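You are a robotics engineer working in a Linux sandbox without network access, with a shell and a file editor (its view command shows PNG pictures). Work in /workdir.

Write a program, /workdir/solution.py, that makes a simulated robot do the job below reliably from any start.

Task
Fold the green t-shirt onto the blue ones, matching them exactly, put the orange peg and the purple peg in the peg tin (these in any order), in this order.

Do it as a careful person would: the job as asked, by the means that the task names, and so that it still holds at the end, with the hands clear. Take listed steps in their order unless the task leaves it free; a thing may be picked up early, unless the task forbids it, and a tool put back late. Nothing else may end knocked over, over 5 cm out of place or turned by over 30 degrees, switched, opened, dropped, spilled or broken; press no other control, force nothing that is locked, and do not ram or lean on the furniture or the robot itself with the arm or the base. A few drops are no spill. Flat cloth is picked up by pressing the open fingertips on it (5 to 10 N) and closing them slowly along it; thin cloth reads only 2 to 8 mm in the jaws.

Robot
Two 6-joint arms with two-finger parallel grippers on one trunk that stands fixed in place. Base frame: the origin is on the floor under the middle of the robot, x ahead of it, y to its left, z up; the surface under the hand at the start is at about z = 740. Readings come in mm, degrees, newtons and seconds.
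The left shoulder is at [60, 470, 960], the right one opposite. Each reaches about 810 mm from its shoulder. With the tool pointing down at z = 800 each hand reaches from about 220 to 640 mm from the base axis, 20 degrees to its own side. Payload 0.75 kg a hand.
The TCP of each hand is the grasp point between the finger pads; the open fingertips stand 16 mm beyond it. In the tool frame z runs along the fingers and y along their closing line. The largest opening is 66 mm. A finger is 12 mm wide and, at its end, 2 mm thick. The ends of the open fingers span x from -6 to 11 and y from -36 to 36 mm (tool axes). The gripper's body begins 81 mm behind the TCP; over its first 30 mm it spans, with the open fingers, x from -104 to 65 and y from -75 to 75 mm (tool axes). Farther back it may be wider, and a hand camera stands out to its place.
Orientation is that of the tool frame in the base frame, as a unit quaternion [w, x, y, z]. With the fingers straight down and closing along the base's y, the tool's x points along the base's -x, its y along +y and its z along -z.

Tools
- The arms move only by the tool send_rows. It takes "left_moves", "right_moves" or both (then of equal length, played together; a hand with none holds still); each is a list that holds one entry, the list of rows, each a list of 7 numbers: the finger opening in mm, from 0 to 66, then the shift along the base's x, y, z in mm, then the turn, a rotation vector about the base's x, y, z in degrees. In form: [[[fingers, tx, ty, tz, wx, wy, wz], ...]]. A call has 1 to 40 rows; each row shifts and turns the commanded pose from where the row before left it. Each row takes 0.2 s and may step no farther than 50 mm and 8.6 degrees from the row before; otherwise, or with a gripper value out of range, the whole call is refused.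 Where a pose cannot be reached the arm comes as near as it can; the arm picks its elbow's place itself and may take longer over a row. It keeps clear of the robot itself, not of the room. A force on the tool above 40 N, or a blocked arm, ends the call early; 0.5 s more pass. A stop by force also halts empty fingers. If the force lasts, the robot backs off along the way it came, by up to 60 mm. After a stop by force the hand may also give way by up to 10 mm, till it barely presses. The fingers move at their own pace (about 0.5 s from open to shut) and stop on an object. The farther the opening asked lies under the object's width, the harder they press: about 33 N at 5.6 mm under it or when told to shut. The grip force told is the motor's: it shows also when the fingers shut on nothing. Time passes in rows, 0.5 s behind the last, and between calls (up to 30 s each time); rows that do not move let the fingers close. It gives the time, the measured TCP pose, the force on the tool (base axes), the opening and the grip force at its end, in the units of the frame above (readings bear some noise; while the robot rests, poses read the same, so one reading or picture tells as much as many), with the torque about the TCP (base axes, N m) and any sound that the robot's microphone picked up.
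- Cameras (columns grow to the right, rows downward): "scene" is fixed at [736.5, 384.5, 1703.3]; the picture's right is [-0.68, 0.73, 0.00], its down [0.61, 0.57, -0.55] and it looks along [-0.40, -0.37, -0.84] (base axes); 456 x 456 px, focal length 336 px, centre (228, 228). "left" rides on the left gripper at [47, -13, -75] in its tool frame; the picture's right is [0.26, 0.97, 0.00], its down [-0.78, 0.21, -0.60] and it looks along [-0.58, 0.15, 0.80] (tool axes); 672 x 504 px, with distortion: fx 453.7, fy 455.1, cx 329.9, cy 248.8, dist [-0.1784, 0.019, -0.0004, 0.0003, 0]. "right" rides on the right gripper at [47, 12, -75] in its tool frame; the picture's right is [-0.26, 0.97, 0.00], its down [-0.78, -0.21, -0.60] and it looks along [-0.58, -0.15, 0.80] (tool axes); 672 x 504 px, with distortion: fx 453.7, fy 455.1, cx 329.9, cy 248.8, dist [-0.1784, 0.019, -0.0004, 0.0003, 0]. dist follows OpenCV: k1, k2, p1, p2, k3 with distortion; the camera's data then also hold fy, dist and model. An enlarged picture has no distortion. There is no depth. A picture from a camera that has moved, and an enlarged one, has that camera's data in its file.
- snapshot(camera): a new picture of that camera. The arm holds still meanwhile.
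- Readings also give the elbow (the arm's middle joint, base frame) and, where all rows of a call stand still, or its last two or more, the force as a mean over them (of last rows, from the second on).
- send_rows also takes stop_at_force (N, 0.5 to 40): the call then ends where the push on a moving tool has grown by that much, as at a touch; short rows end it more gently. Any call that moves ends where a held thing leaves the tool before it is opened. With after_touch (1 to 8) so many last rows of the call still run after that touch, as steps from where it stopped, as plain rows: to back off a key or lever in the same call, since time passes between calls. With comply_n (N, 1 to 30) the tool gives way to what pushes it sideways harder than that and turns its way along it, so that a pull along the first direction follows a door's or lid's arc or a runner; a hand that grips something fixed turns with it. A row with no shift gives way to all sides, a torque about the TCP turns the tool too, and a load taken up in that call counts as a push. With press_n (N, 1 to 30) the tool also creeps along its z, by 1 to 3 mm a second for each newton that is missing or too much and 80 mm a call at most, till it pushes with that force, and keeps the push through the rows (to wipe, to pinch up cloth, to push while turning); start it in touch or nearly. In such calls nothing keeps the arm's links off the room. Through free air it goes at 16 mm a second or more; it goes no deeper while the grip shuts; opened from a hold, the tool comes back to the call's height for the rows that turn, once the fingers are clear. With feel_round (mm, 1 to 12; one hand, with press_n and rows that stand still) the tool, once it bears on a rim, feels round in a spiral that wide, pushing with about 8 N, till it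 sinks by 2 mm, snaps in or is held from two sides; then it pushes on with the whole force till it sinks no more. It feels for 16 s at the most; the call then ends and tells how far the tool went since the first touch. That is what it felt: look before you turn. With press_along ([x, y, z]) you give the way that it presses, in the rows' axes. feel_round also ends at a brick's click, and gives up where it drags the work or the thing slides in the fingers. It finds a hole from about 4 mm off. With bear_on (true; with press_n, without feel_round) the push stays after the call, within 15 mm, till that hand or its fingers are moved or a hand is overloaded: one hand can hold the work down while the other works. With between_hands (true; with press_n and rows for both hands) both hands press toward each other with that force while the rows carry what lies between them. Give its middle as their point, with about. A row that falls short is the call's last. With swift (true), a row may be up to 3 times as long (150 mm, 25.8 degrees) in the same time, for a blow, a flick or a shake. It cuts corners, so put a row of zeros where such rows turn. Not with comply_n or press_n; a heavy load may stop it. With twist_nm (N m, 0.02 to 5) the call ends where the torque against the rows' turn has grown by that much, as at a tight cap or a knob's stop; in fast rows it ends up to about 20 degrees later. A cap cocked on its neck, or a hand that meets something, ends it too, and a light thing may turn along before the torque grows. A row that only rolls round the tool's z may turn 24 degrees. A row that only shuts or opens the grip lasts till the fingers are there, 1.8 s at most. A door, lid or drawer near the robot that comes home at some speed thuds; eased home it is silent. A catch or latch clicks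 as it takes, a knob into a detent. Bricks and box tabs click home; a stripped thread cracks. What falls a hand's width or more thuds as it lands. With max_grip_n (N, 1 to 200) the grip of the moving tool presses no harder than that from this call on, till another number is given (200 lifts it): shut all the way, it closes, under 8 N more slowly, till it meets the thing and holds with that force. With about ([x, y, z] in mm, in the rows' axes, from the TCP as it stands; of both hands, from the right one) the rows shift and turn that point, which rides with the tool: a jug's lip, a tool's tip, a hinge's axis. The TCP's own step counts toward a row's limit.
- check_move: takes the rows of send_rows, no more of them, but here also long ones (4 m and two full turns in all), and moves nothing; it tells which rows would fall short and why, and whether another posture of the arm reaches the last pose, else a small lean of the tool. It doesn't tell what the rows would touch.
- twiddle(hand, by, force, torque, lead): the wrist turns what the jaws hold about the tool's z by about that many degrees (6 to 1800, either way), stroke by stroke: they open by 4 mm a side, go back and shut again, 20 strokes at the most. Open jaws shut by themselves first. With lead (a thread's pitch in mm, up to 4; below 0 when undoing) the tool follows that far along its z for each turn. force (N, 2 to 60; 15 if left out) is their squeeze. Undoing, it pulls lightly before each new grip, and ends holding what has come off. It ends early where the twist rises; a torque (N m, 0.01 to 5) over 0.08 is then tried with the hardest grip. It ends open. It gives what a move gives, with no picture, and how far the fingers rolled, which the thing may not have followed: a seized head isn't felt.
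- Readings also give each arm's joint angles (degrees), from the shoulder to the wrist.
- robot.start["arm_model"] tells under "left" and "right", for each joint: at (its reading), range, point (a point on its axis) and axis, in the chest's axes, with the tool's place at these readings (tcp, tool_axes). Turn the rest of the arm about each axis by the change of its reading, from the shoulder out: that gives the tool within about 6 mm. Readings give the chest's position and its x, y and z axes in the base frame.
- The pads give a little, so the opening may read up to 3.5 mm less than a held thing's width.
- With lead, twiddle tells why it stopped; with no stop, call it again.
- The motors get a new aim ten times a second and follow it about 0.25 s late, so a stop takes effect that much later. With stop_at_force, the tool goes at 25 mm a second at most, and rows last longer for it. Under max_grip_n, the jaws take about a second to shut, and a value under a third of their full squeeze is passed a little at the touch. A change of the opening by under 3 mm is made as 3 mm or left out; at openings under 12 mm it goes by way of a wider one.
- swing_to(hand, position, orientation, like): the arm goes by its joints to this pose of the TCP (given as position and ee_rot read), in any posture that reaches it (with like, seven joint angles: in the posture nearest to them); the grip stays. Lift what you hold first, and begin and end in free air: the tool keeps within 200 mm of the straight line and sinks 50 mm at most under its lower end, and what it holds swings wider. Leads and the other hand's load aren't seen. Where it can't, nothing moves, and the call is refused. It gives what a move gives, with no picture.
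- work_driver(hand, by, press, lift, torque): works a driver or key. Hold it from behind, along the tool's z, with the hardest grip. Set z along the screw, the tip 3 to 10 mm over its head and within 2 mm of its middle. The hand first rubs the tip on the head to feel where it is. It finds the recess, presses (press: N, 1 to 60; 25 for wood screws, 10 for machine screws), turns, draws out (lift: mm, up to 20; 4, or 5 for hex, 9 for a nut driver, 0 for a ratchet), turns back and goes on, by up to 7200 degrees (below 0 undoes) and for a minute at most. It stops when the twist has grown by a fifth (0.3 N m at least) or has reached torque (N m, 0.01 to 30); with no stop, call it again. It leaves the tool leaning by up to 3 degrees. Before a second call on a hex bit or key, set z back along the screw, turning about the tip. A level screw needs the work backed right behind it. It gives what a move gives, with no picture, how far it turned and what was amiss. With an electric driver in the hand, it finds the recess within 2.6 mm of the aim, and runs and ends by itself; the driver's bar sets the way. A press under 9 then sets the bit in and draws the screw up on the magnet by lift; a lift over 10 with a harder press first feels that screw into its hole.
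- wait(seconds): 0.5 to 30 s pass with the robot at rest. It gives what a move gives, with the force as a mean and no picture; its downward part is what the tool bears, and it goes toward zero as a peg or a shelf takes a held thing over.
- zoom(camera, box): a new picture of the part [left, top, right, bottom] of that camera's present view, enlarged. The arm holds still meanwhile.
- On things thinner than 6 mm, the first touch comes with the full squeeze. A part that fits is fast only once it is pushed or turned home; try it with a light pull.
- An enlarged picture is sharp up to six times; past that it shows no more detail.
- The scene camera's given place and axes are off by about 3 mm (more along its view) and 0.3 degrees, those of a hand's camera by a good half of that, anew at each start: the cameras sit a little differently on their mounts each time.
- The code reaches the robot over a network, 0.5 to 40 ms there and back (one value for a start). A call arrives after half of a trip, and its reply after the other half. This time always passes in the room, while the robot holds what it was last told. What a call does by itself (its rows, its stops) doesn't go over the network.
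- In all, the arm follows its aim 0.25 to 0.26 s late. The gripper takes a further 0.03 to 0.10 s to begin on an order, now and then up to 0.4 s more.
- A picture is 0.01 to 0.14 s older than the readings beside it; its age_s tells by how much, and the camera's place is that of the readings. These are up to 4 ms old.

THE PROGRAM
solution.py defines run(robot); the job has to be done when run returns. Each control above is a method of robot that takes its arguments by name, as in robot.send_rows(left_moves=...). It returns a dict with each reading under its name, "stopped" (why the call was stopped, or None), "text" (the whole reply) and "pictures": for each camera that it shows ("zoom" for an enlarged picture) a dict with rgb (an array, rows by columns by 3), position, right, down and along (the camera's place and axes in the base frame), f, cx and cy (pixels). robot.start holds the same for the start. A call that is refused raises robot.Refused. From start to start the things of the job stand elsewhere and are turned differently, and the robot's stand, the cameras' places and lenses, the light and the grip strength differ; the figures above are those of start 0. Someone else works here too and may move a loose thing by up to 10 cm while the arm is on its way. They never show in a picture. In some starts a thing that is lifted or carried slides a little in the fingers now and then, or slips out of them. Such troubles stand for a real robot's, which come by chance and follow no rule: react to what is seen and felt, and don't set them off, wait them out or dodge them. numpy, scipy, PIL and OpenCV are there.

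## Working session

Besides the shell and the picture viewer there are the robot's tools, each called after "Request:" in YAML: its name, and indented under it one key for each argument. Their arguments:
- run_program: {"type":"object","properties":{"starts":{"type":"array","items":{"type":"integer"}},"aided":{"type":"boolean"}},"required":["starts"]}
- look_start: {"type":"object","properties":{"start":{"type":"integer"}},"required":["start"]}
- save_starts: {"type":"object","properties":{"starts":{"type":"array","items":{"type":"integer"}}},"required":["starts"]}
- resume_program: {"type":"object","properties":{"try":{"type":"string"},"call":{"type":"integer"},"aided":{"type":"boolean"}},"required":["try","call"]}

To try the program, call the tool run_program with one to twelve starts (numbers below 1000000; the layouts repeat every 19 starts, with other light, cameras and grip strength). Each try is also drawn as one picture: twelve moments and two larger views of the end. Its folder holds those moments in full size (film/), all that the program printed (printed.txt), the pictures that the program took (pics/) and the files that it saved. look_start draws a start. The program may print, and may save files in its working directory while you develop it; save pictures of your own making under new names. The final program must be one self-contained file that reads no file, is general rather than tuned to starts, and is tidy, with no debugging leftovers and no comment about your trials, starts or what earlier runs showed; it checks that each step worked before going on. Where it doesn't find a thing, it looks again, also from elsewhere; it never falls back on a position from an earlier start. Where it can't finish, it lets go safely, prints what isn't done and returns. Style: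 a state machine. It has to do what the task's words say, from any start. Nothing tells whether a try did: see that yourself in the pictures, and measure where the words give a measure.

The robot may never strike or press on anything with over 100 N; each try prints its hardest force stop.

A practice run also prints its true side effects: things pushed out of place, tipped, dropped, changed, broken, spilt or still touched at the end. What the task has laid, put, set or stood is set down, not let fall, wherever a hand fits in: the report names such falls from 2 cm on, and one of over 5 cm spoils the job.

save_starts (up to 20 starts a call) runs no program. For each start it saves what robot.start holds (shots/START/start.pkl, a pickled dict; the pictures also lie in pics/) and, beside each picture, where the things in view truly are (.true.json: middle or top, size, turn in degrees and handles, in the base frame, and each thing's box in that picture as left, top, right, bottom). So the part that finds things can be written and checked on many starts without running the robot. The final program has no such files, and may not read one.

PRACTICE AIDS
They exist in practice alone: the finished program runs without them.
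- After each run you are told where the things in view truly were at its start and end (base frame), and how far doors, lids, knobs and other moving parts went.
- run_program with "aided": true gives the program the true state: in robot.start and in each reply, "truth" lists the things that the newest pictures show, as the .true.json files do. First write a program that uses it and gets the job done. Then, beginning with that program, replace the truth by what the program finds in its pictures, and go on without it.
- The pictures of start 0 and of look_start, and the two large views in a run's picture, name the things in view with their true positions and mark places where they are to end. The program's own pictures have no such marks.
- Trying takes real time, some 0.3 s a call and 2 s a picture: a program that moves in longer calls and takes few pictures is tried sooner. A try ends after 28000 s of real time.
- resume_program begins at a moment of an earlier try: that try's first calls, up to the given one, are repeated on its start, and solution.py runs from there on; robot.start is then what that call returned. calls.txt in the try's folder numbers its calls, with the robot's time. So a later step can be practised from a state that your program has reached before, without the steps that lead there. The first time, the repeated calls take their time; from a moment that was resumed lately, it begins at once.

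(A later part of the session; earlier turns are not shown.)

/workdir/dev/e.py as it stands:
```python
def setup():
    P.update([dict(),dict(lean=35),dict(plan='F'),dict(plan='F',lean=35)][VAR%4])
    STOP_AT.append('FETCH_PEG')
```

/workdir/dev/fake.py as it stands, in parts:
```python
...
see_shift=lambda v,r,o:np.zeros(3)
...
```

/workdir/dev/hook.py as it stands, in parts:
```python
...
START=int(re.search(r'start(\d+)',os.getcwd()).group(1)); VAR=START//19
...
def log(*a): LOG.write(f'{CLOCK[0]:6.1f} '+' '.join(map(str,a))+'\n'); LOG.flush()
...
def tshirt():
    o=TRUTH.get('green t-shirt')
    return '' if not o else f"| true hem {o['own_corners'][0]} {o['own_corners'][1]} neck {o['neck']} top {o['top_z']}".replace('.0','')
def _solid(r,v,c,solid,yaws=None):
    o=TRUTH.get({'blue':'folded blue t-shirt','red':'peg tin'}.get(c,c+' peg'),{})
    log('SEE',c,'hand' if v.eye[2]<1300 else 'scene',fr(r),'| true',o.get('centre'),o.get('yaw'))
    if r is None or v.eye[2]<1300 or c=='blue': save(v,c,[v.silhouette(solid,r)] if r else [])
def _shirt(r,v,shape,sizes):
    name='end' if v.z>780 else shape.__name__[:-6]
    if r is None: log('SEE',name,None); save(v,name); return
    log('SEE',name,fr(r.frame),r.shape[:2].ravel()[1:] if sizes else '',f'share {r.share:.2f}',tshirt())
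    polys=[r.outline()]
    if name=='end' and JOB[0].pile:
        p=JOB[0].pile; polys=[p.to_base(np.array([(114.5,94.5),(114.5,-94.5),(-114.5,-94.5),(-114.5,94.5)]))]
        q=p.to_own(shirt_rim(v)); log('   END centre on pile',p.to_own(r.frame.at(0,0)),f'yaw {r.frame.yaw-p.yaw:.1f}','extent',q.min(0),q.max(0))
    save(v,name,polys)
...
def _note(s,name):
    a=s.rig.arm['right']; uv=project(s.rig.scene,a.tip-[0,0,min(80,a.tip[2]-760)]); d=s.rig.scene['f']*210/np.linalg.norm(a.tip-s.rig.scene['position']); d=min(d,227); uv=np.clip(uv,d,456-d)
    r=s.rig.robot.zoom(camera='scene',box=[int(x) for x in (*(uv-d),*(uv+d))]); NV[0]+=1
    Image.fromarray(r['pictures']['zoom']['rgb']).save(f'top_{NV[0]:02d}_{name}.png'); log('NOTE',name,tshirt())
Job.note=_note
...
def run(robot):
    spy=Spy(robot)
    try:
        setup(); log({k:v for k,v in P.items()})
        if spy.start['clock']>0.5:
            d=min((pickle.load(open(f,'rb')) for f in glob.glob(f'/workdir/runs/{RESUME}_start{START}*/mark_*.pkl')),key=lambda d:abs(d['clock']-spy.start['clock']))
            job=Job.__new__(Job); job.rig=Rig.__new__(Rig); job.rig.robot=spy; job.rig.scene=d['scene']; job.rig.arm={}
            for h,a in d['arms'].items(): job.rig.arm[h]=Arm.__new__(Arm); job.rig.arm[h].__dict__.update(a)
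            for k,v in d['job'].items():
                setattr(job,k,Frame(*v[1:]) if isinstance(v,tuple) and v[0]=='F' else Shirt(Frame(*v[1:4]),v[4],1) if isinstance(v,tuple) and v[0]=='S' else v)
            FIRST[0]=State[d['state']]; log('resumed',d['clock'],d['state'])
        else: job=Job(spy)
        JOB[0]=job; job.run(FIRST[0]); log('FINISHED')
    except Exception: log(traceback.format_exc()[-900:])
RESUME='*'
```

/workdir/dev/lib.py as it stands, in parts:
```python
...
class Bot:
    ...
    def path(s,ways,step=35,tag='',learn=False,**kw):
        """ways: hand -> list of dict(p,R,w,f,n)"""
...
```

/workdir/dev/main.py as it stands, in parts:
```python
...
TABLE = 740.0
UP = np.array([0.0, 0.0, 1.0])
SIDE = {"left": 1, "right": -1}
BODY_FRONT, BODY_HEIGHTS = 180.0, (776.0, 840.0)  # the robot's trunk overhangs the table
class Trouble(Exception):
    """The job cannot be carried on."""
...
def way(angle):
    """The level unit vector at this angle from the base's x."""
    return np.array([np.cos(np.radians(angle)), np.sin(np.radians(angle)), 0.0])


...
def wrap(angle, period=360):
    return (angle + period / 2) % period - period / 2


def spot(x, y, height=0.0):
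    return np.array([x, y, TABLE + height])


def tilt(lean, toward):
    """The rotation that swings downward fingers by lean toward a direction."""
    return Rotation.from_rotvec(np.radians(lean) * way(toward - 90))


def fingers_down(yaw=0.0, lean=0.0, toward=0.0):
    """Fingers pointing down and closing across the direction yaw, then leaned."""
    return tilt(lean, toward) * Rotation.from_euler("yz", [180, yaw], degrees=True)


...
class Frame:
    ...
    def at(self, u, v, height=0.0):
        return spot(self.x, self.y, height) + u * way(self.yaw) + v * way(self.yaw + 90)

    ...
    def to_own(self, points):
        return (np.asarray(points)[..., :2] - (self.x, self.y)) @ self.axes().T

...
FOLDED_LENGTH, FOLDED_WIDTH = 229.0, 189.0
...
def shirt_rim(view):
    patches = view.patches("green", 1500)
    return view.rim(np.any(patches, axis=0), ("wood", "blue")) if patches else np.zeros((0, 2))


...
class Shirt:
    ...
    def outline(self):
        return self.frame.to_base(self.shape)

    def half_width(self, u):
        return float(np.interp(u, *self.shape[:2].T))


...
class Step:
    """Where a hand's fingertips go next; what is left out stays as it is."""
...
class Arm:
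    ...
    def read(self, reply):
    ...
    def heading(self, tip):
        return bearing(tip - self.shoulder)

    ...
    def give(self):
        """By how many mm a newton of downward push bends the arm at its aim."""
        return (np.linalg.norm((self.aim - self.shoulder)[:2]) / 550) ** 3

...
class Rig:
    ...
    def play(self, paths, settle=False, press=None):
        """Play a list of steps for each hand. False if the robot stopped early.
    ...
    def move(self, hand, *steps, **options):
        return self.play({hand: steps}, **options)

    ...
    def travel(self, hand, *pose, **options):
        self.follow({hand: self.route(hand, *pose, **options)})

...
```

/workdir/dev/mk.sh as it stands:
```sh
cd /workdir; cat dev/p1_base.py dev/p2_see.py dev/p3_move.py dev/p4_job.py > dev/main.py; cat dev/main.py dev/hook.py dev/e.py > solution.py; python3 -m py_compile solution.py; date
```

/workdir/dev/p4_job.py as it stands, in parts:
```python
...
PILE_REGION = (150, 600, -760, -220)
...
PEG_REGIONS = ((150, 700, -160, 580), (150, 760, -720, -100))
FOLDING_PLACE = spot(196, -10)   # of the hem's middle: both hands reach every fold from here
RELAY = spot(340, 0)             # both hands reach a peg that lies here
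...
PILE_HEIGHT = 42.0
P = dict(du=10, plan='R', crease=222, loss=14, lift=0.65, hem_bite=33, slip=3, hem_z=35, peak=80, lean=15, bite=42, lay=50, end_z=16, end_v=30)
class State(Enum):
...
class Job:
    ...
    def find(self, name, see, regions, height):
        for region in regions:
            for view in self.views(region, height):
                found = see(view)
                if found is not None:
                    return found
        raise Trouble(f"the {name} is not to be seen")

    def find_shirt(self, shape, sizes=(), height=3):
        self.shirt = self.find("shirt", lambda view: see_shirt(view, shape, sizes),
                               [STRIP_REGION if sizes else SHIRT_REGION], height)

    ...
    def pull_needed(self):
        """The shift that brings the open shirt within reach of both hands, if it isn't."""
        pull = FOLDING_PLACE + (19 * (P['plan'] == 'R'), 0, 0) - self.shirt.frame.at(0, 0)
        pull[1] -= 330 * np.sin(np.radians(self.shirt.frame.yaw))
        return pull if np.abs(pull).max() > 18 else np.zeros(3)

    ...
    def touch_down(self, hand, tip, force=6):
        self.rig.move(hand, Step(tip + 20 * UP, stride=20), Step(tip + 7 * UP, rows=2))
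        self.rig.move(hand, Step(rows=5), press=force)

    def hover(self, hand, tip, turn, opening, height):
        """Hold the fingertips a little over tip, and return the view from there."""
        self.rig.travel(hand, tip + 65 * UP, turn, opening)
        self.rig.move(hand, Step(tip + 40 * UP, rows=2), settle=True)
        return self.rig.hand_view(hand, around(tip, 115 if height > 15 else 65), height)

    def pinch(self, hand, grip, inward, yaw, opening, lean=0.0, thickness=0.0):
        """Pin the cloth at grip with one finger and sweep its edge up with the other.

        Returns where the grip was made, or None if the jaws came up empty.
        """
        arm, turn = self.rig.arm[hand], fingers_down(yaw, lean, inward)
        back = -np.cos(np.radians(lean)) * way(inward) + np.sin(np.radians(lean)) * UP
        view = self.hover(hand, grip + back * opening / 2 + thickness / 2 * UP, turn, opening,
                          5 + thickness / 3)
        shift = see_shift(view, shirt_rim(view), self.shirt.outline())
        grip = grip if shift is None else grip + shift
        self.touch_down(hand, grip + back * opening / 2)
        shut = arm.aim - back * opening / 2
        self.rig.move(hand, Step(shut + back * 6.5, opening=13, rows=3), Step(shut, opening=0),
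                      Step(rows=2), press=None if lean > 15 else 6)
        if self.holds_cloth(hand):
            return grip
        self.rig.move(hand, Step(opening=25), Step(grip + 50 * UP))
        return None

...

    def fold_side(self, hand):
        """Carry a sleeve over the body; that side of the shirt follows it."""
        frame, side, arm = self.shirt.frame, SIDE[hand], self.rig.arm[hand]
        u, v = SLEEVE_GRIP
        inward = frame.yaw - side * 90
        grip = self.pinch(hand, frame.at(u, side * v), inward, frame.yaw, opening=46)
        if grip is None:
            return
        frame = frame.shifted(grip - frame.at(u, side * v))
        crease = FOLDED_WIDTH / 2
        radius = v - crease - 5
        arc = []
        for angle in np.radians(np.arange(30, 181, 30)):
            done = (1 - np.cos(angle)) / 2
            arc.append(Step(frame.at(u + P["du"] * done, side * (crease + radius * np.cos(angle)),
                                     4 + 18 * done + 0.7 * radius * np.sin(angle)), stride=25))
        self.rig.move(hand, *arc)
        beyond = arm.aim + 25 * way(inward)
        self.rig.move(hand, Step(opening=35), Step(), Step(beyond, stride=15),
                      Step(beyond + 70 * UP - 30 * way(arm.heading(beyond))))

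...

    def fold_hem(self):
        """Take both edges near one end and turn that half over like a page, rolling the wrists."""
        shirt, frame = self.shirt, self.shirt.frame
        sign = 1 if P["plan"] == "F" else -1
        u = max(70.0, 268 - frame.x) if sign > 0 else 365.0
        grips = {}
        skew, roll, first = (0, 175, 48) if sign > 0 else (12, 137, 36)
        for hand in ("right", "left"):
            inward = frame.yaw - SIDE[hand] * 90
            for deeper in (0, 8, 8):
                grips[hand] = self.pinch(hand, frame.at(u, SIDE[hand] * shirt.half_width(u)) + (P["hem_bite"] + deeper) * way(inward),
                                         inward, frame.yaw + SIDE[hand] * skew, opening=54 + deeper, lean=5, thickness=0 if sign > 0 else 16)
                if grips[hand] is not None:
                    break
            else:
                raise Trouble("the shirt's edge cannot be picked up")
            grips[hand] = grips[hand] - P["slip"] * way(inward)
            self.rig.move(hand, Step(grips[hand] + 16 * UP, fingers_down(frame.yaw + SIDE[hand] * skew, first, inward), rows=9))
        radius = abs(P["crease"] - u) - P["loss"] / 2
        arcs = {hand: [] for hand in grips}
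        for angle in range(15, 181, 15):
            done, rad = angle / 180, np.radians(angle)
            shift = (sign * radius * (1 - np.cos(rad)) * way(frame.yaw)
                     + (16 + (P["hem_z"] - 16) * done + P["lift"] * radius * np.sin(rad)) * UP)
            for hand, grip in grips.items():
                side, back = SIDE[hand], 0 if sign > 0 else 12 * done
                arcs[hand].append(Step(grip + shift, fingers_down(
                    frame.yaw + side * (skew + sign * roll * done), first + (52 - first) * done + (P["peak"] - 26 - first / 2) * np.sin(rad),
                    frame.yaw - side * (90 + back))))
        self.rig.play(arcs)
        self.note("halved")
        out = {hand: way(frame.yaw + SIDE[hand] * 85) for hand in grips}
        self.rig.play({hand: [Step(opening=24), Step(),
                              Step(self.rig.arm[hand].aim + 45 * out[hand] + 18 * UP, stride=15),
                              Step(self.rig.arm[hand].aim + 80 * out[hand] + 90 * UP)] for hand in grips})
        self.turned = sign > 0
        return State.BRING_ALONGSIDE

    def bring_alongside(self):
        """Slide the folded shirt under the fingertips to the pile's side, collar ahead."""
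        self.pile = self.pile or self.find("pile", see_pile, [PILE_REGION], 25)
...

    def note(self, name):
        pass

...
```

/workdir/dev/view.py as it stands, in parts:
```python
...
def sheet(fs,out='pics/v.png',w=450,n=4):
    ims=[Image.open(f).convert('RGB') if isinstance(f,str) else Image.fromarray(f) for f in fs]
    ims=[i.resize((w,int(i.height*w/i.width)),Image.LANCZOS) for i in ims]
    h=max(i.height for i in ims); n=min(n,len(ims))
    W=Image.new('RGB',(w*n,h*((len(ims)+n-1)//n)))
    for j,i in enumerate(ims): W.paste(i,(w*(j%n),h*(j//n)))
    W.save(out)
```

View /workdir/pics/v.png

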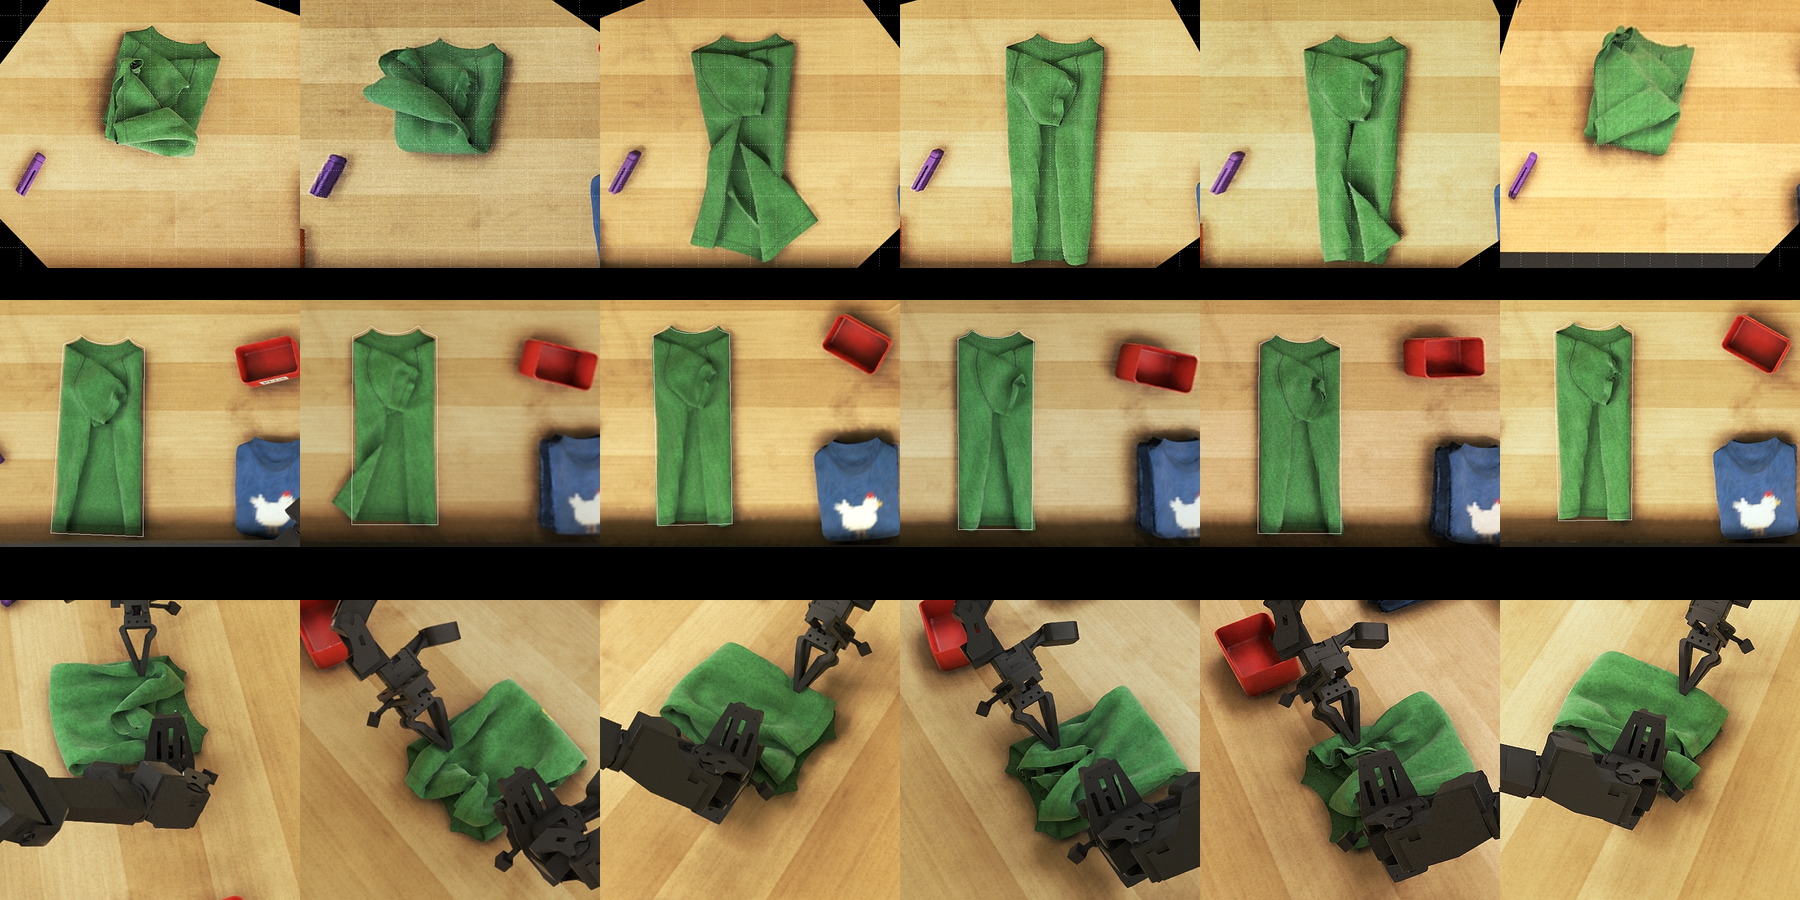

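```bash
cd /workdir && grep -h "STOP" runs/01[4-8]*/log.txt | sed 's/.*STOP//' | sed 's/[0-9]\+/N/g' | cut -c1-110 | sort | uniq -c | sort -rn; python3 - <<'E'
import sys,glob,re; sys.path.insert(0,'dev')
from view import *
fs=[]
for d in sorted(glob.glob('runs/01[678]_*')):
    T=sorted(glob.glob(d+'/top_*_strip.png'))
    if not T: continue
    im=np.array(Image.open(T[0]).convert('RGB'))
    g=(im[...,1].astype(int)>im[...,0]*1.15)&(im[...,1].astype(int)>im[...,2]*1.15); c=np.median(np.argwhere(g),0).astype(int)
    im=np.pad(im,((270,270),(160,160),(0,0)))[c[0]:c[0]+540,c[1]:c[1]+320].copy()
    cv2.putText(im,d[5:].replace('_start','/'),(3,30),0,1,(0,0,0),2); fs.append(im)
sheet(fs,w=150,n=11)
E
```

```text
     23 _AT: raise Trouble('dev stop')
      4  stopped in row N (left hand): the force on the tool passed its limit at N N (the readings are from after the 
      1  stopped in row N (right hand): the force on the tool passed its limit at N N (the readings are from after the
```

View /workdir/pics/v.png

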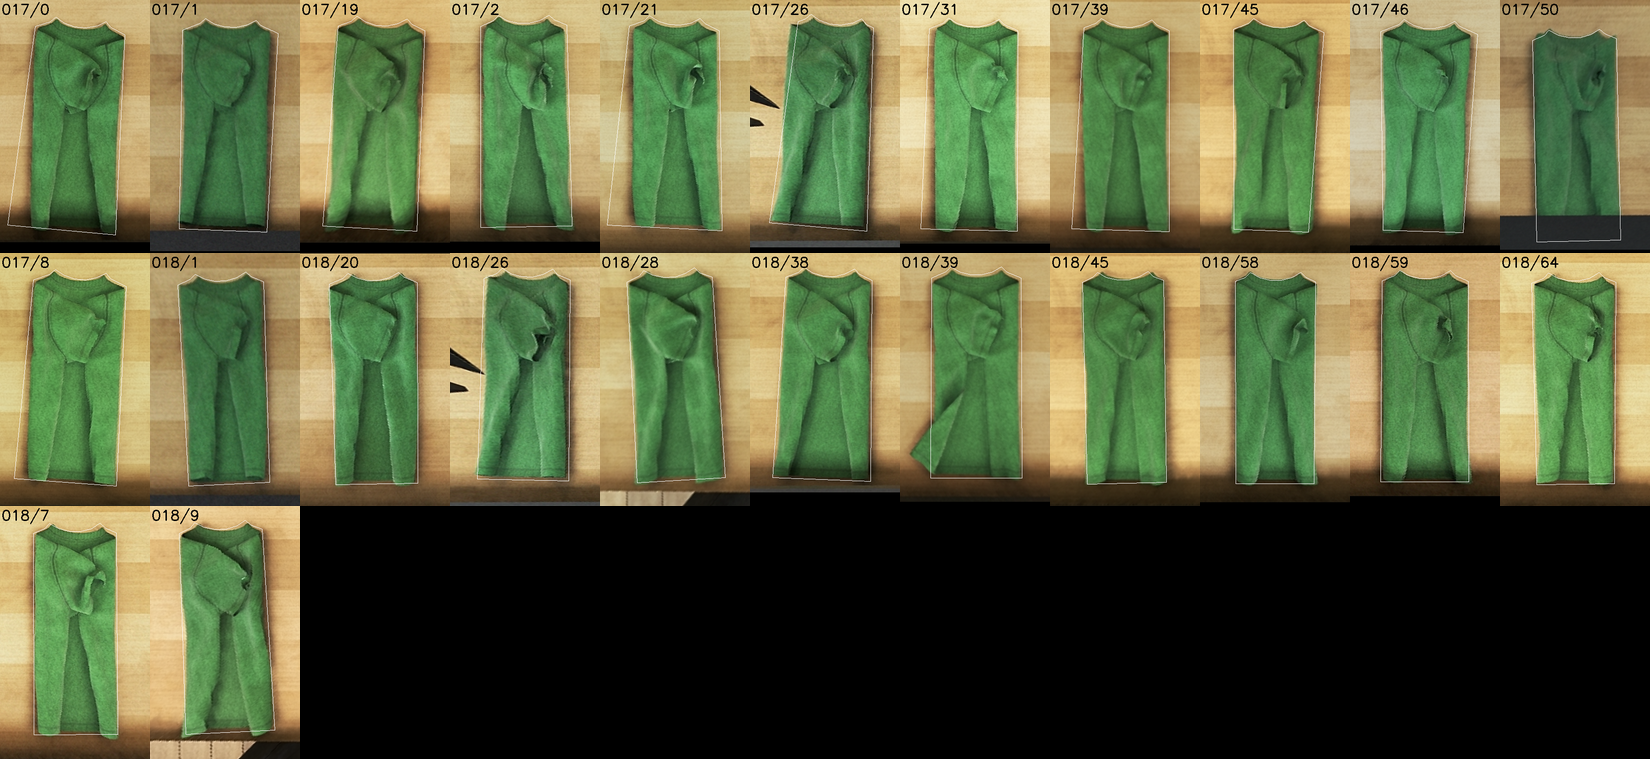

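```bash
cd /workdir && cat dev/fake.py && python3 - <<'E'
import re
s=open('dev/p4_job.py').read()
s=s.replace("FOLDING_PLACE = spot(196, -10) ","FOLDING_PLACE = spot(226, -10) ")
s=re.sub(r"P = dict\(.*\)\n","P = dict(du=10, hem_u=40, crease=214, loss=14, lift=0.65, hem_bite=33, slip=3, hem_z=35, peak=80, lean=35, bite=42, lay=50, end_z=26, end_v=30, grip_u=130, high=0)\n",s)
s=s.replace("""        pull = FOLDING_PLACE + (19 * (P['plan'] == 'R'), 0, 0) - self.shirt.frame.at(0, 0)
        pull[1] -= 330 * np.sin(np.radians(self.shirt.frame.yaw))
        return pull if np.abs(pull).max() > 18 else np.zeros(3)""","""        pull = FOLDING_PLACE - self.shirt.frame.at(0, 0)
        pull[1] -= 330 * np.sin(np.radians(self.shirt.frame.yaw))
        return pull if abs(pull[0]) > 13 or abs(pull[1]) > 18 else np.zeros(3)""")
a=s.index("    def pinch(self"); b=s.index("    def fold_side(self")
s=s[:a]+'''    def pinch(self, hand, grip, inward, opening, lean=0.0, thickness=0.0, corner=False):
        """Pin the cloth at grip with one finger and sweep its edge up with the other.

        Returns where the grip was made, or None if the jaws came up empty.
        """
        arm, turn = self.rig.arm[hand], fingers_down(wrap(inward + 90, 180), lean, inward)
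        back = -np.cos(np.radians(lean)) * way(inward) + np.sin(np.radians(lean)) * UP
        view = self.hover(hand, grip + back * opening / 2 + thickness / 2 * UP, turn, opening,
                          5 + thickness / 3)
        shift = see_shift(view, shirt_rim(view), self.shirt.outline())
        if shift is not None:
            grip = grip + (shift if corner else shift @ way(inward) * way(inward))
        self.touch_down(hand, grip + back * opening / 2)
        shut = arm.aim - back * opening / 2 + max(arm.push - 12, 0) * arm.give() * UP
        closed = self.rig.move(hand, Step(shut + back * 6.5, opening=13, rows=3), Step(shut, opening=0),
                               Step(rows=2), press=None if lean > 15 else 6)
        if closed and self.holds_cloth(hand):
            return grip
        self.rig.move(hand, Step(opening=25), Step(arm.aim + 50 * UP))
        return None

    def holds_cloth(self, hand):
        return self.rig.arm[hand].width > 0.6

'''+s[b:]
s=s.replace("inward, frame.yaw, opening=46)","inward, opening=44, corner=True)")
a=s.index("    def fold_hem(self"); b=s.index("    def note(self")
s=s[:a]+'''    def fold_hem(self):
        """Take both edges near the hem and turn that half over like a page, rolling the wrists."""
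        shirt, frame = self.shirt, self.shirt.frame
        u = max(P["hem_u"], 262 - frame.x)
        grips = {}
        for hand in ("right", "left"):
            inward = frame.yaw - SIDE[hand] * 90
            edge = frame.at(u, SIDE[hand] * shirt.half_width(u))
            for bite in P["hem_bite"] + np.array([0, 8, 8]):
                grips[hand] = self.pinch(hand, edge + bite * way(inward), inward, bite + 21, lean=5)
                if grips[hand] is not None:
                    break
            else:
                raise Trouble("the shirt's edge cannot be picked up")
            grips[hand] = grips[hand] - P["slip"] * way(inward)
            self.rig.move(hand, Step(grips[hand] + 16 * UP + 6 * way(frame.yaw),
                                     fingers_down(frame.yaw, 48, inward), rows=9))
        radius = P["crease"] - u - P["loss"] / 2
        arcs = {hand: [] for hand in grips}
        for angle in range(15, 181, 15):
            done, rise = angle / 180, np.sin(np.radians(angle))
            shift = ((6 * (1 - done) + radius * (1 - np.cos(np.radians(angle)))) * way(frame.yaw)
                     + (16 + (P["hem_z"] - 16) * done + P["lift"] * radius * rise) * UP)
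            for hand, grip in grips.items():
                arcs[hand].append(Step(grip + shift, fingers_down(
                    frame.yaw + SIDE[hand] * 175 * done, 50 + (P["peak"] - 50) * rise,
                    frame.yaw - SIDE[hand] * 90)))
        for name, part in (("rising", slice(0, 5)), ("falling", slice(5, 9)), ("halved", slice(9, 12))):
            self.rig.play({hand: arc[part] for hand, arc in arcs.items()})
            self.note(name)
        out = {hand: way(frame.yaw + SIDE[hand] * 85) for hand in grips}
        self.rig.play({hand: [Step(opening=24), Step(),
                              Step(self.rig.arm[hand].aim + 45 * out[hand] + 18 * UP, stride=15),
                              Step(self.rig.arm[hand].aim + 80 * out[hand] + 90 * UP)] for hand in grips})
        return State.BRING_ALONGSIDE

    def bring_alongside(self):
        """Slide the folded shirt under the fingertips to the pile's side."""
        self.pile = self.pile or self.find("pile", see_pile, [PILE_REGION], 25)
        self.find_shirt(packet_shape, [FOLDED_LENGTH, FOLDED_WIDTH / 2], 18)
        frame, arm = self.shirt.frame, self.rig.arm["right"]
        start = frame.at(0, 0)
        goal = self.pile.at(0, FOLDED_WIDTH + 15)
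        goal[0] = max(goal[0], BODY_FRONT + FOLDED_LENGTH / 2 + 12)
        angle = self.pile.yaw - frame.yaw
        if np.linalg.norm(goal - start) < 22 and abs(angle) < 7:
            return State.STACK
        yaw = arm.heading(start) - angle / 2
        self.rig.travel("right", start + 70 * UP, fingers_down(yaw), opening=66)
        self.touch_down("right", start + 12 * UP, force=8)
        goal = goal + 12 * (goal - start) / np.linalg.norm(goal - start)
        steps, level = [], (arm.aim[2] - TABLE) * UP
        if start[0] > goal[0] + 60:
            steps = [Step(spot(goal[0] + 30, max(start[1] - 80, goal[1])) + level, stride=15)]
        self.rig.move("right", *steps, Step(goal + level, fingers_down(yaw + angle), stride=15), press=8)
        self.rig.move("right", Step(np.r_[arm.tip[:2], TABLE + 80], stride=20))
        return State.BRING_ALONGSIDE

    def stack(self):
        """Take the folded shirt by its far side and turn it over onto the pile like a page."""
        pile, frame, arm, bite = self.pile, self.shirt.frame, self.rig.arm["right"], P["bite"]
        fold, half = self.shirt.shape[0]
        grip = self.pinch("right", frame.at(fold + P["grip_u"], half - bite), frame.yaw - 90,
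                          opening=66, lean=P["lean"], thickness=40)
        if grip is None:
            raise Trouble("missed")
        self.note("grabbed")
        u, v = pile.to_own(grip)
        end_u, end_v = P["grip_u"] - FOLDED_LENGTH / 2, P["end_v"] - half
        radius = 2 * half - bite
        path = []
        for angle, lean in ((20, -35), (45, -30), (70, -15), (95, 0), (120, 15), (145, 32)):
            climb = np.clip((angle - 45) / 75, 0, 1)
            hinge = (v - radius) * (1 - climb) + (end_v + radius) * climb
            path.append((u + (end_u - u) * min(angle / 120, 1), hinge + radius * np.cos(np.radians(angle)),
                         10 + 0.92 * radius * np.sin(np.radians(angle)) + (22 + P["high"]) * climb, lean))
        path += [(end_u, end_v + 8, PILE_HEIGHT + P["end_z"] + 20, P["lay"] - 5),
                 (end_u, end_v, PILE_HEIGHT + P["end_z"], P["lay"])]
        steps = [Step(pile.at(*place), fingers_down(pile.yaw, lean, pile.yaw + 90), stride=16)
                 for *place, lean in path]
        for name, part in (("over", slice(0, 4)), ("leaning", slice(4, 6)), ("laid", slice(6, 8))):
            self.rig.move("right", *steps[part])
            self.note(name)
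        back = arm.aim_turn.apply([0, 0, -1])
        self.rig.move("right", Step(opening=24), Step(), Step(arm.aim + 55 * back - 15 * UP, stride=15),
                      Step(arm.aim + 80 * back + 60 * UP))
        return State.SQUARE_UP

'''+s[b:]
open('dev/p4_job.py','w').write(s)
h=open('dev/hook.py').read()
h=h.replace("log('NOTE',name,tshirt())","log('NOTE',name,tshirt(),tblue())")
h=h.replace("def _solid(r","def tblue():\n    o=TRUTH.get('folded blue t-shirt')\n    return '' if not o else f\"blue {o['centre'][:2]} {o['yaw']}\".replace('.0','')\ndef _solid(r")
h=h.replace("'extent',q.min(0),q.max(0))","'extent',q.min(0),q.max(0),tblue())")
h=h.replace("    except Exception: log(traceback.format_exc()[-900:])","    except Trouble as t: log('TROUBLE',t)\n    except Exception: log(traceback.format_exc()[-900:])")
open('dev/hook.py','w').write(h)
open('dev/e.py','w').write('''def setup():
    H=[dict(),dict(slip=10),dict(hem_bite=26),dict(hem_bite=26,slip=10),dict(hem_u=70,slip=10),dict(lift=0.85,slip=6)]
    F=[dict(grip_u=120),dict(grip_u=140),dict(grip_u=120,high=25),dict(grip_u=140,high=25)]
    L=[4,5,6,10,11,13,14,15,16,18,22,27]
    i=L.index(START) if START in L else 0
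    P.update(H[i%6]); P.update(F[i%4 if i<6 else (i+1)%4])
''')
E
sh dev/mk.sh; for s in 4 5 6 10 11 13 14 15 16 18; do python3 dev/fake.py $s >/dev/null 2>&1; echo $s $(grep -c '!!' /tmp/x_start$s/log.txt) $(tail -1 /tmp/x_start$s/log.txt | cut -c1-100); done; grep '!!' /tmp/x_start4/log.txt | head -20
```

```text
"""offline kinematic dry run: python3 dev/fake.py LAYOUT  (ideal arm, pictures are the start's)"""
import sys,os,pickle,builtins,copy
k=int(sys.argv[1]); d=f'/tmp/x_start{k}'; os.makedirs(d,exist_ok=True); os.chdir(d); os.system('rm -f top_* mark_*')
exec(open('/workdir/solution.py').read())
class Fake:
    class Refused(Exception): pass
    def __init__(s):
        s.start=pickle.load(open(f'/workdir/shots/{k%19}/start.pkl','rb')); s.r=dict(s.start); s.k={h:Arm(h,s.start) for h in SIDE}; s.worst=0
    def send_rows(s,**kw):
        for h in SIDE:
            for r in kw.get(h+'_moves',[[]])[0]:
                assert np.linalg.norm(r[1:4])<=50 and np.linalg.norm(r[4:])<=8.6 and 0<=r[0]<=66,r
            if h+'_moves' in kw:
                a=JOB[0].rig.arm[h]; p,R,_=a.forward(a.aim_joints); q=Rotation.from_matrix(R).as_quat(); n=len(kw[h+'_moves'][0])
                s.r[h+'_position']=list(p); s.r[h+'_ee_rot']=[q[3],*q[:3]]; j=np.zeros(7); j[JOINTS]=a.aim_joints; s.r[h+'_joint angles']=list(j)
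                s.r[h+'_width']=max(a.opening,15 if 'peg' in caller()+sys._getframe(3).f_code.co_name+sys._getframe(4).f_code.co_name+sys._getframe(5).f_code.co_name+sys._getframe(6).f_code.co_name else 3)
        s.r['clock']+=.2*n+.5; return dict(s.r)
    def zoom(s,**kw): return dict(pictures=dict(zoom=s.start['pictures']['scene']))
    def snapshot(s,camera): return dict(pictures={camera:s.start['pictures']['scene']})
_row=Arm.row
def row(s,tip,turn,o):
    q0=s.aim_joints.copy(); r=_row(s,tip,turn,o); p,R,_=s.forward(s.aim_joints); e=np.linalg.norm(p+R@FINGERTIPS-tip); er=np.degrees((Rotation.from_matrix(R)*s.within_reach(tip,turn).inv()).magnitude())
    c=tip+Rotation.from_matrix(R).apply(HAND_CORNERS); hit=((c[:,0]<190)&(c[:,2]<848)).any() or c[:,2].min()<748
    if e>2 or er>3 or hit or np.abs(s.aim_joints-q0).max()>16: log('   !!',s.hand,tip,s.aim_joints,f'e={e:.0f} er={er:.0f} dq={np.abs(s.aim_joints-q0).max():.0f} hit={hit} low={c[:,2].min():.0f}')
    return r
Arm.row=row
Job.note=lambda s,n:None
_fs=Job.find_shirt
def fs(s,shape,sizes=(),height=3):
    if not sizes: _fs(s,shape); s.shirt.frame=Frame(s.shirt.frame.x,s.shirt.frame.y,s.shirt.frame.yaw) if not s.pull_needed().any() else s.shirt.frame.shifted(s.pull_needed()); return
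    s.rig.lastp=s.rig.arm['right'].aim; s.rig.park(STRIP_REGION); f=s.shirt.frame; s.shirt=Shirt(f if shape is not packet_shape else Frame(*s.rig.lastp[:2],s.pile.yaw) if len(s.shirt.shape)==4 else f.shifted((335 if P['plan']=='F' else 110)*way(f.yaw)),shape(*sizes),1)
Job.find_shirt=fs
see_shift=lambda v,r,o:np.zeros(3)
if len(sys.argv)>2: FIRST[0]=State[sys.argv[2]]
run(Fake())
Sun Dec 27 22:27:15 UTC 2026
4 22
5 0 169.8 TROUBLE the step CLEAR_PEGS does not succeed
6 0 170.8 TROUBLE the step CLEAR_PEGS does not succeed
10 18
11 0 205.2 TROUBLE the step CLEAR_PEGS does not succeed
13 0 181.6 TROUBLE the step CLEAR_PEGS does not succeed
14 0 161.6 TROUBLE the step CLEAR_PEGS does not succeed
15 0 149.5 TROUBLE the step CLEAR_PEGS does not succeed
16 0 135.3 TROUBLE the step CLEAR_PEGS does not succeed
18 0 164.2 TROUBLE the step CLEAR_PEGS does not succeed
  15.4    !! right [572.  49. 762.] [45. 67. 42.  0. 27. 45.] e=4 er=0 dq=3 hit=False low=784
  32.6    !! left [572. -57. 762.] [46. 67. 42.  0. 25. 45.] e=11 er=1 dq=3 hit=False low=779
  32.6    !! left [572. -69. 762.] [46. 67. 43.  0. 20. 46.] e=23 er=2 dq=5 hit=False low=768
  45.5    !! right [268. -72. 751.] [ 56.  29. 115.  42.  20.  19.] e=0 er=0 dq=17 hit=False low=809
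  45.5    !! right [269. -72. 752.] [ 55.  29. 118.  63.  18.  -3.] e=0 er=0 dq=22 hit=False low=801
  45.5    !! right [270. -72. 753.] [ 53.  29. 121.  85.  19. -26.] e=0 er=0 dq=23 hit=False low=792
  45.5    !! right [270. -73. 754.] [ 51.  30. 123. 102.  23. -45.] e=0 er=0 dq=18 hit=False low=783
  56.1    !! left [270.  54. 752.] [ 56.  31. 114.  58.  19.   3.] e=0 er=0 dq=21 hit=False low=801
  56.1    !! left [270.  55. 753.] [ 55.  31. 117.  80.  19. -20.] e=0 er=0 dq=23 hit=False low=792
  56.1    !! left [271.  55. 754.] [ 53.  31. 120.  98.  22. -40.] e=0 er=0 dq=19 hit=False low=783
  64.8    !! left [595.  54. 802.] [ 23.  67.  43.  65.  59. 151.] e=7 er=1 dq=5 hit=False low=783
  64.8    !! right [598. -75. 784.] [ 23.  67.  43.  58.  60. 166.] e=7 er=1 dq=8 hit=False low=780
  64.8    !! right [600. -75. 775.] [ 23.  67.  43.  56.  58. 171.] e=14 er=1 dq=4 hit=False low=774
  64.8    !! left [597.  54. 793.] [ 24.  67.  43.  63.  58. 157.] e=13 er=1 dq=6 hit=False low=778
  64.8    !! left [599.  54. 784.] [ 24.  67.  43.  62.  56. 161.] e=18 er=1 dq=4 hit=False low=772
  64.8    !! left [600.  54. 775.] [ 24.  67.  43.  61.  55. 165.] e=24 er=2 dq=4 hit=False low=765
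  67.1    !! right [600. -75. 775.] [ 23.  67.  43.  56.  58. 171.] e=14 er=1 dq=0 hit=False low=774
  67.1    !! left [600.  54. 775.] [ 24.  67.  43.  61.  55. 165.] e=24 er=2 dq=0 hit=False low=765
  67.1    !! right [600. -75. 775.] [ 23.  67.  43.  56.  58. 171.] e=14 er=1 dq=0 hit=False low=774
  67.1    !! left [600.  54. 775.] [ 24.  67.  43.  61.  55. 165.] e=24 er=2 dq=0 hit=False low=765
```

```bash
cd /workdir && python3 - <<'E'
import re
s=open('dev/p4_job.py').read()
s=s.replace("FOLDING_PLACE = spot(226, -10) ","FOLDING_PLACE = spot(208, -2)  ")
s=s.replace("abs(pull[0]) > 13 or abs(pull[1]) > 18","abs(pull[0]) > 13 or abs(pull[1]) > 16")
s=s.replace('''    def pinch(self, hand, grip, inward, opening, lean=0.0, thickness=0.0, corner=False):''','''    def pinch(self, hand, grip, inward, turn, opening, thickness=0.0, corner=False):''')
s=s.replace('''        arm, turn = self.rig.arm[hand], fingers_down(wrap(inward + 90, 180), lean, inward)
        back = -np.cos(np.radians(lean)) * way(inward) + np.sin(np.radians(lean)) * UP
''','''        arm, across = self.rig.arm[hand], turn.apply([0, 1, 0])
        back = -across * np.sign(across @ way(inward))
''')
s=s.replace("press=None if lean > 15 else 6)","press=None if back[2] > 0.25 else 6)")
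s=s.replace("inward, opening=44, corner=True)","inward, fingers_down(frame.yaw), 44, corner=True)")
s=s.replace("""frame.yaw - 90,
                          opening=66, lean=P["lean"], thickness=40)""","""frame.yaw - 90,
                          fingers_down(frame.yaw, P["lean"], frame.yaw - 90), 66, thickness=40)""")
a=s.index("    def fold_hem(self"); b=s.index("        for name, part in ((\"rising\"")
s=s[:a]+'''    def fold_hem(self):
        """Take both edges near the hem and turn that half over like a page, rolling the wrists."""
        shirt, frame = self.shirt, self.shirt.frame
        u = max(P["hem_u"], 240 - frame.x)
        first_pitch = np.clip((270 - frame.x - u) / 2, 0, 15)

        def turn(hand, lean, done):
            pitch = first_pitch - (first_pitch + 12) * done
            return tilt(pitch, frame.yaw + 180) * fingers_down(
                frame.yaw + SIDE[hand] * (P["roll"] * done - 12), lean, frame.yaw - SIDE[hand] * 90)

        grips = {}
        for hand in ("right", "left"):
            inward = frame.yaw - SIDE[hand] * 90
            edge = frame.at(u, SIDE[hand] * shirt.half_width(u))
            for bite in P["hem_bite"] + np.array([0, 8, 8]):
                grips[hand] = self.pinch(hand, edge + bite * way(inward), inward, turn(hand, 5, 0), bite + 21)
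                if grips[hand] is not None:
                    break
            else:
                raise Trouble("the shirt's edge cannot be picked up")
            grips[hand] = grips[hand] - P["slip"] * way(inward)
            self.rig.move(hand, Step(grips[hand] + 16 * UP + 6 * way(frame.yaw), turn(hand, 48, 0), rows=9))
        radius = P["crease"] - u - P["loss"] / 2
        arcs = {hand: [] for hand in grips}
        for angle in range(15, 181, 15):
            done, rise = angle / 180, np.sin(np.radians(angle))
            shift = ((6 * (1 - done) + radius * (1 - np.cos(np.radians(angle)))) * way(frame.yaw)
                     + (16 + (P["hem_z"] - 16) * done + P["lift"] * radius * rise) * UP)
            for hand, grip in grips.items():
                arcs[hand].append(Step(grip + shift, turn(hand, 48 + (P["peak"] - 48) * rise, done)))
'''+s[b:]
s=s.replace("P = dict(du=10,","P = dict(du=10, roll=190,")
open('dev/p4_job.py','w').write(s)
f=open('dev/fake.py').read()
f=f.replace("(335 if P['plan']=='F' else 110)","322").replace("see_shift=lambda","Job.room_for=lambda s,p:100\nsee_shift=lambda")
f=f.replace("dq={np.abs(s.aim_joints-q0).max():.0f} hit","dq={np.abs(s.aim_joints-q0).max():.0f} hit").replace("max()>16: log","max()>26: log")
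open('dev/fake.py','w').write(f)
E
sh dev/mk.sh; for s in 4 5 6 10 11 13 14 15 16 18; do python3 dev/fake.py $s >/dev/null 2>&1; echo $s $(grep -c '!!' /tmp/x_start$s/log.txt) $(tail -2 /tmp/x_start$s/log.txt | cut -c1-100); done; grep -h '!!' /tmp/x_start{4,5,6,10,11}/log.txt | head -40
```

```text
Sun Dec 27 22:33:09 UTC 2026
4 0 296.0 let_go_of_peg<set_peg l tip=[340. 0. 837.] e=[-0. 0. -0.] Fz=0 w=22.0 296.0 TROUBLE the step FETCH_PEG does not succeed
5 0 277.0 let_go_of_peg<set_peg l tip=[340. 0. 837.] e=[-0. 0. -0.] Fz=-0 w=22.0 277.0 TROUBLE the step FETCH_PEG does not succeed
6 0 282.8 let_go_of_peg<set_peg l tip=[340. 0. 837.] e=[-0. 0. -0.] Fz=-0 w=22.0 282.8 TROUBLE the step FETCH_PEG does not succeed
10 0 310.2 let_go_of_peg<set_peg l tip=[340. 0. 837.] e=[-0. 0. -0.] Fz=1 w=22.0 310.2 TROUBLE the step FETCH_PEG does not succeed
11 0 314.1 let_go_of_peg<set_peg l tip=[340. 0. 837.] e=[-0. 0. -0.] Fz=-1 w=22.0 314.1 TROUBLE the step FETCH_PEG does not succeed
13 0 282.6 let_go_of_peg<set_peg l tip=[340. 0. 837.] e=[-0. 0. -0.] Fz=-0 w=22.0 282.6 TROUBLE the step FETCH_PEG does not succeed
14 5 311.8 let_go_of_peg<set_peg l tip=[340. 0. 837.] e=[-0. 0. -0.] Fz=1 w=22.0 311.8 TROUBLE the step FETCH_PEG does not succeed
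15 0 266.8 let_go_of_peg<set_peg l tip=[340. 0. 837.] e=[-0. 0. -0.] Fz=-0 w=22.0 266.8 TROUBLE the step FETCH_PEG does not succeed
16 0 278.6 let_go_of_peg<set_peg l tip=[340. 0. 837.] e=[-0. 0. -0.] Fz=0 w=22.0 278.6 TROUBLE the step FETCH_PEG does not succeed
18 0 279.2 let_go_of_peg<set_peg l tip=[340. 0. 837.] e=[-0. 0. -0.] Fz=-1 w=22.0 279.2 TROUBLE the step FETCH_PEG does not succeed
```

```bash
cd /workdir && grep -h '!!' /tmp/x_start14/log.txt | head; grep -E "STATE|SEE" /tmp/x_start4/log.txt | head -30 | cut -c1-140
```

```text
  49.7    !! right [246. -37. 754.] [ 55.  33. 118.  94.  26. -34.] e=0 er=0 dq=18 hit=True low=779
  49.7    !! right [247. -37. 755.] [ 54.  33. 120. 108.  29. -49.] e=0 er=0 dq=15 hit=True low=771
  49.7    !! right [247. -38. 756.] [ 54.  34. 123. 119.  34. -61.] e=0 er=0 dq=11 hit=True low=762
  61.4    !! right [249. -38. 766.] [ 53.  33. 124. 122.  37. -59.] e=0 er=0 dq=3 hit=True low=765
  61.4    !! right [251. -38. 776.] [ 53.  33. 126. 126.  39. -57.] e=0 er=0 dq=3 hit=True low=769
   0.0 STATE CLEAR_PEGS call 0
   2.7 SEE open (235,-59,-0.2)  share 1.00 
   4.4 SEE orange scene (356,401,-52.9) | true None None
   4.4 SEE purple scene (291,254,-25.8) | true None None
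   4.4 STATE CENTRE_SHIRT call 5
   4.4 STATE FOLD_RIGHT call 5
  20.0 STATE FOLD_LEFT call 14
  37.6 STATE FOLD_HEM call 23
  68.8 STATE BRING_ALONGSIDE call 41
  76.1 SEE blue scene (367,-464,0.4) | true None None
  90.9 STATE BRING_ALONGSIDE call 49
  92.8 STATE STACK call 50
 110.3 STATE SQUARE_UP call 60
 112.4 SEE end None
 112.4 STATE FETCH_PEG call 62
 114.7 SEE orange scene (356,401,-52.9) | true None None
 119.3 SEE orange scene (355,402,-52.1) | true None None
 133.6 STATE FETCH_PEG call 76
 137.9 SEE orange scene (356,401,-52.9) | true None None
 142.5 SEE orange scene (355,402,-52.1) | true None None
 156.8 STATE FETCH_PEG call 90
 161.1 SEE orange scene (356,401,-52.9) | true None None
 165.7 SEE orange scene (355,402,-52.1) | true None None
 180.0 STATE FETCH_PEG call 104
 184.3 SEE orange scene (356,401,-52.9) | true None None
 188.9 SEE orange scene (355,402,-52.1) | true None None
 203.2 STATE FETCH_PEG call 118
 207.5 SEE orange scene (356,401,-52.9) | true None None
 212.1 SEE orange scene (355,402,-52.1) | true None None
 226.4 STATE FETCH_PEG call 132
```

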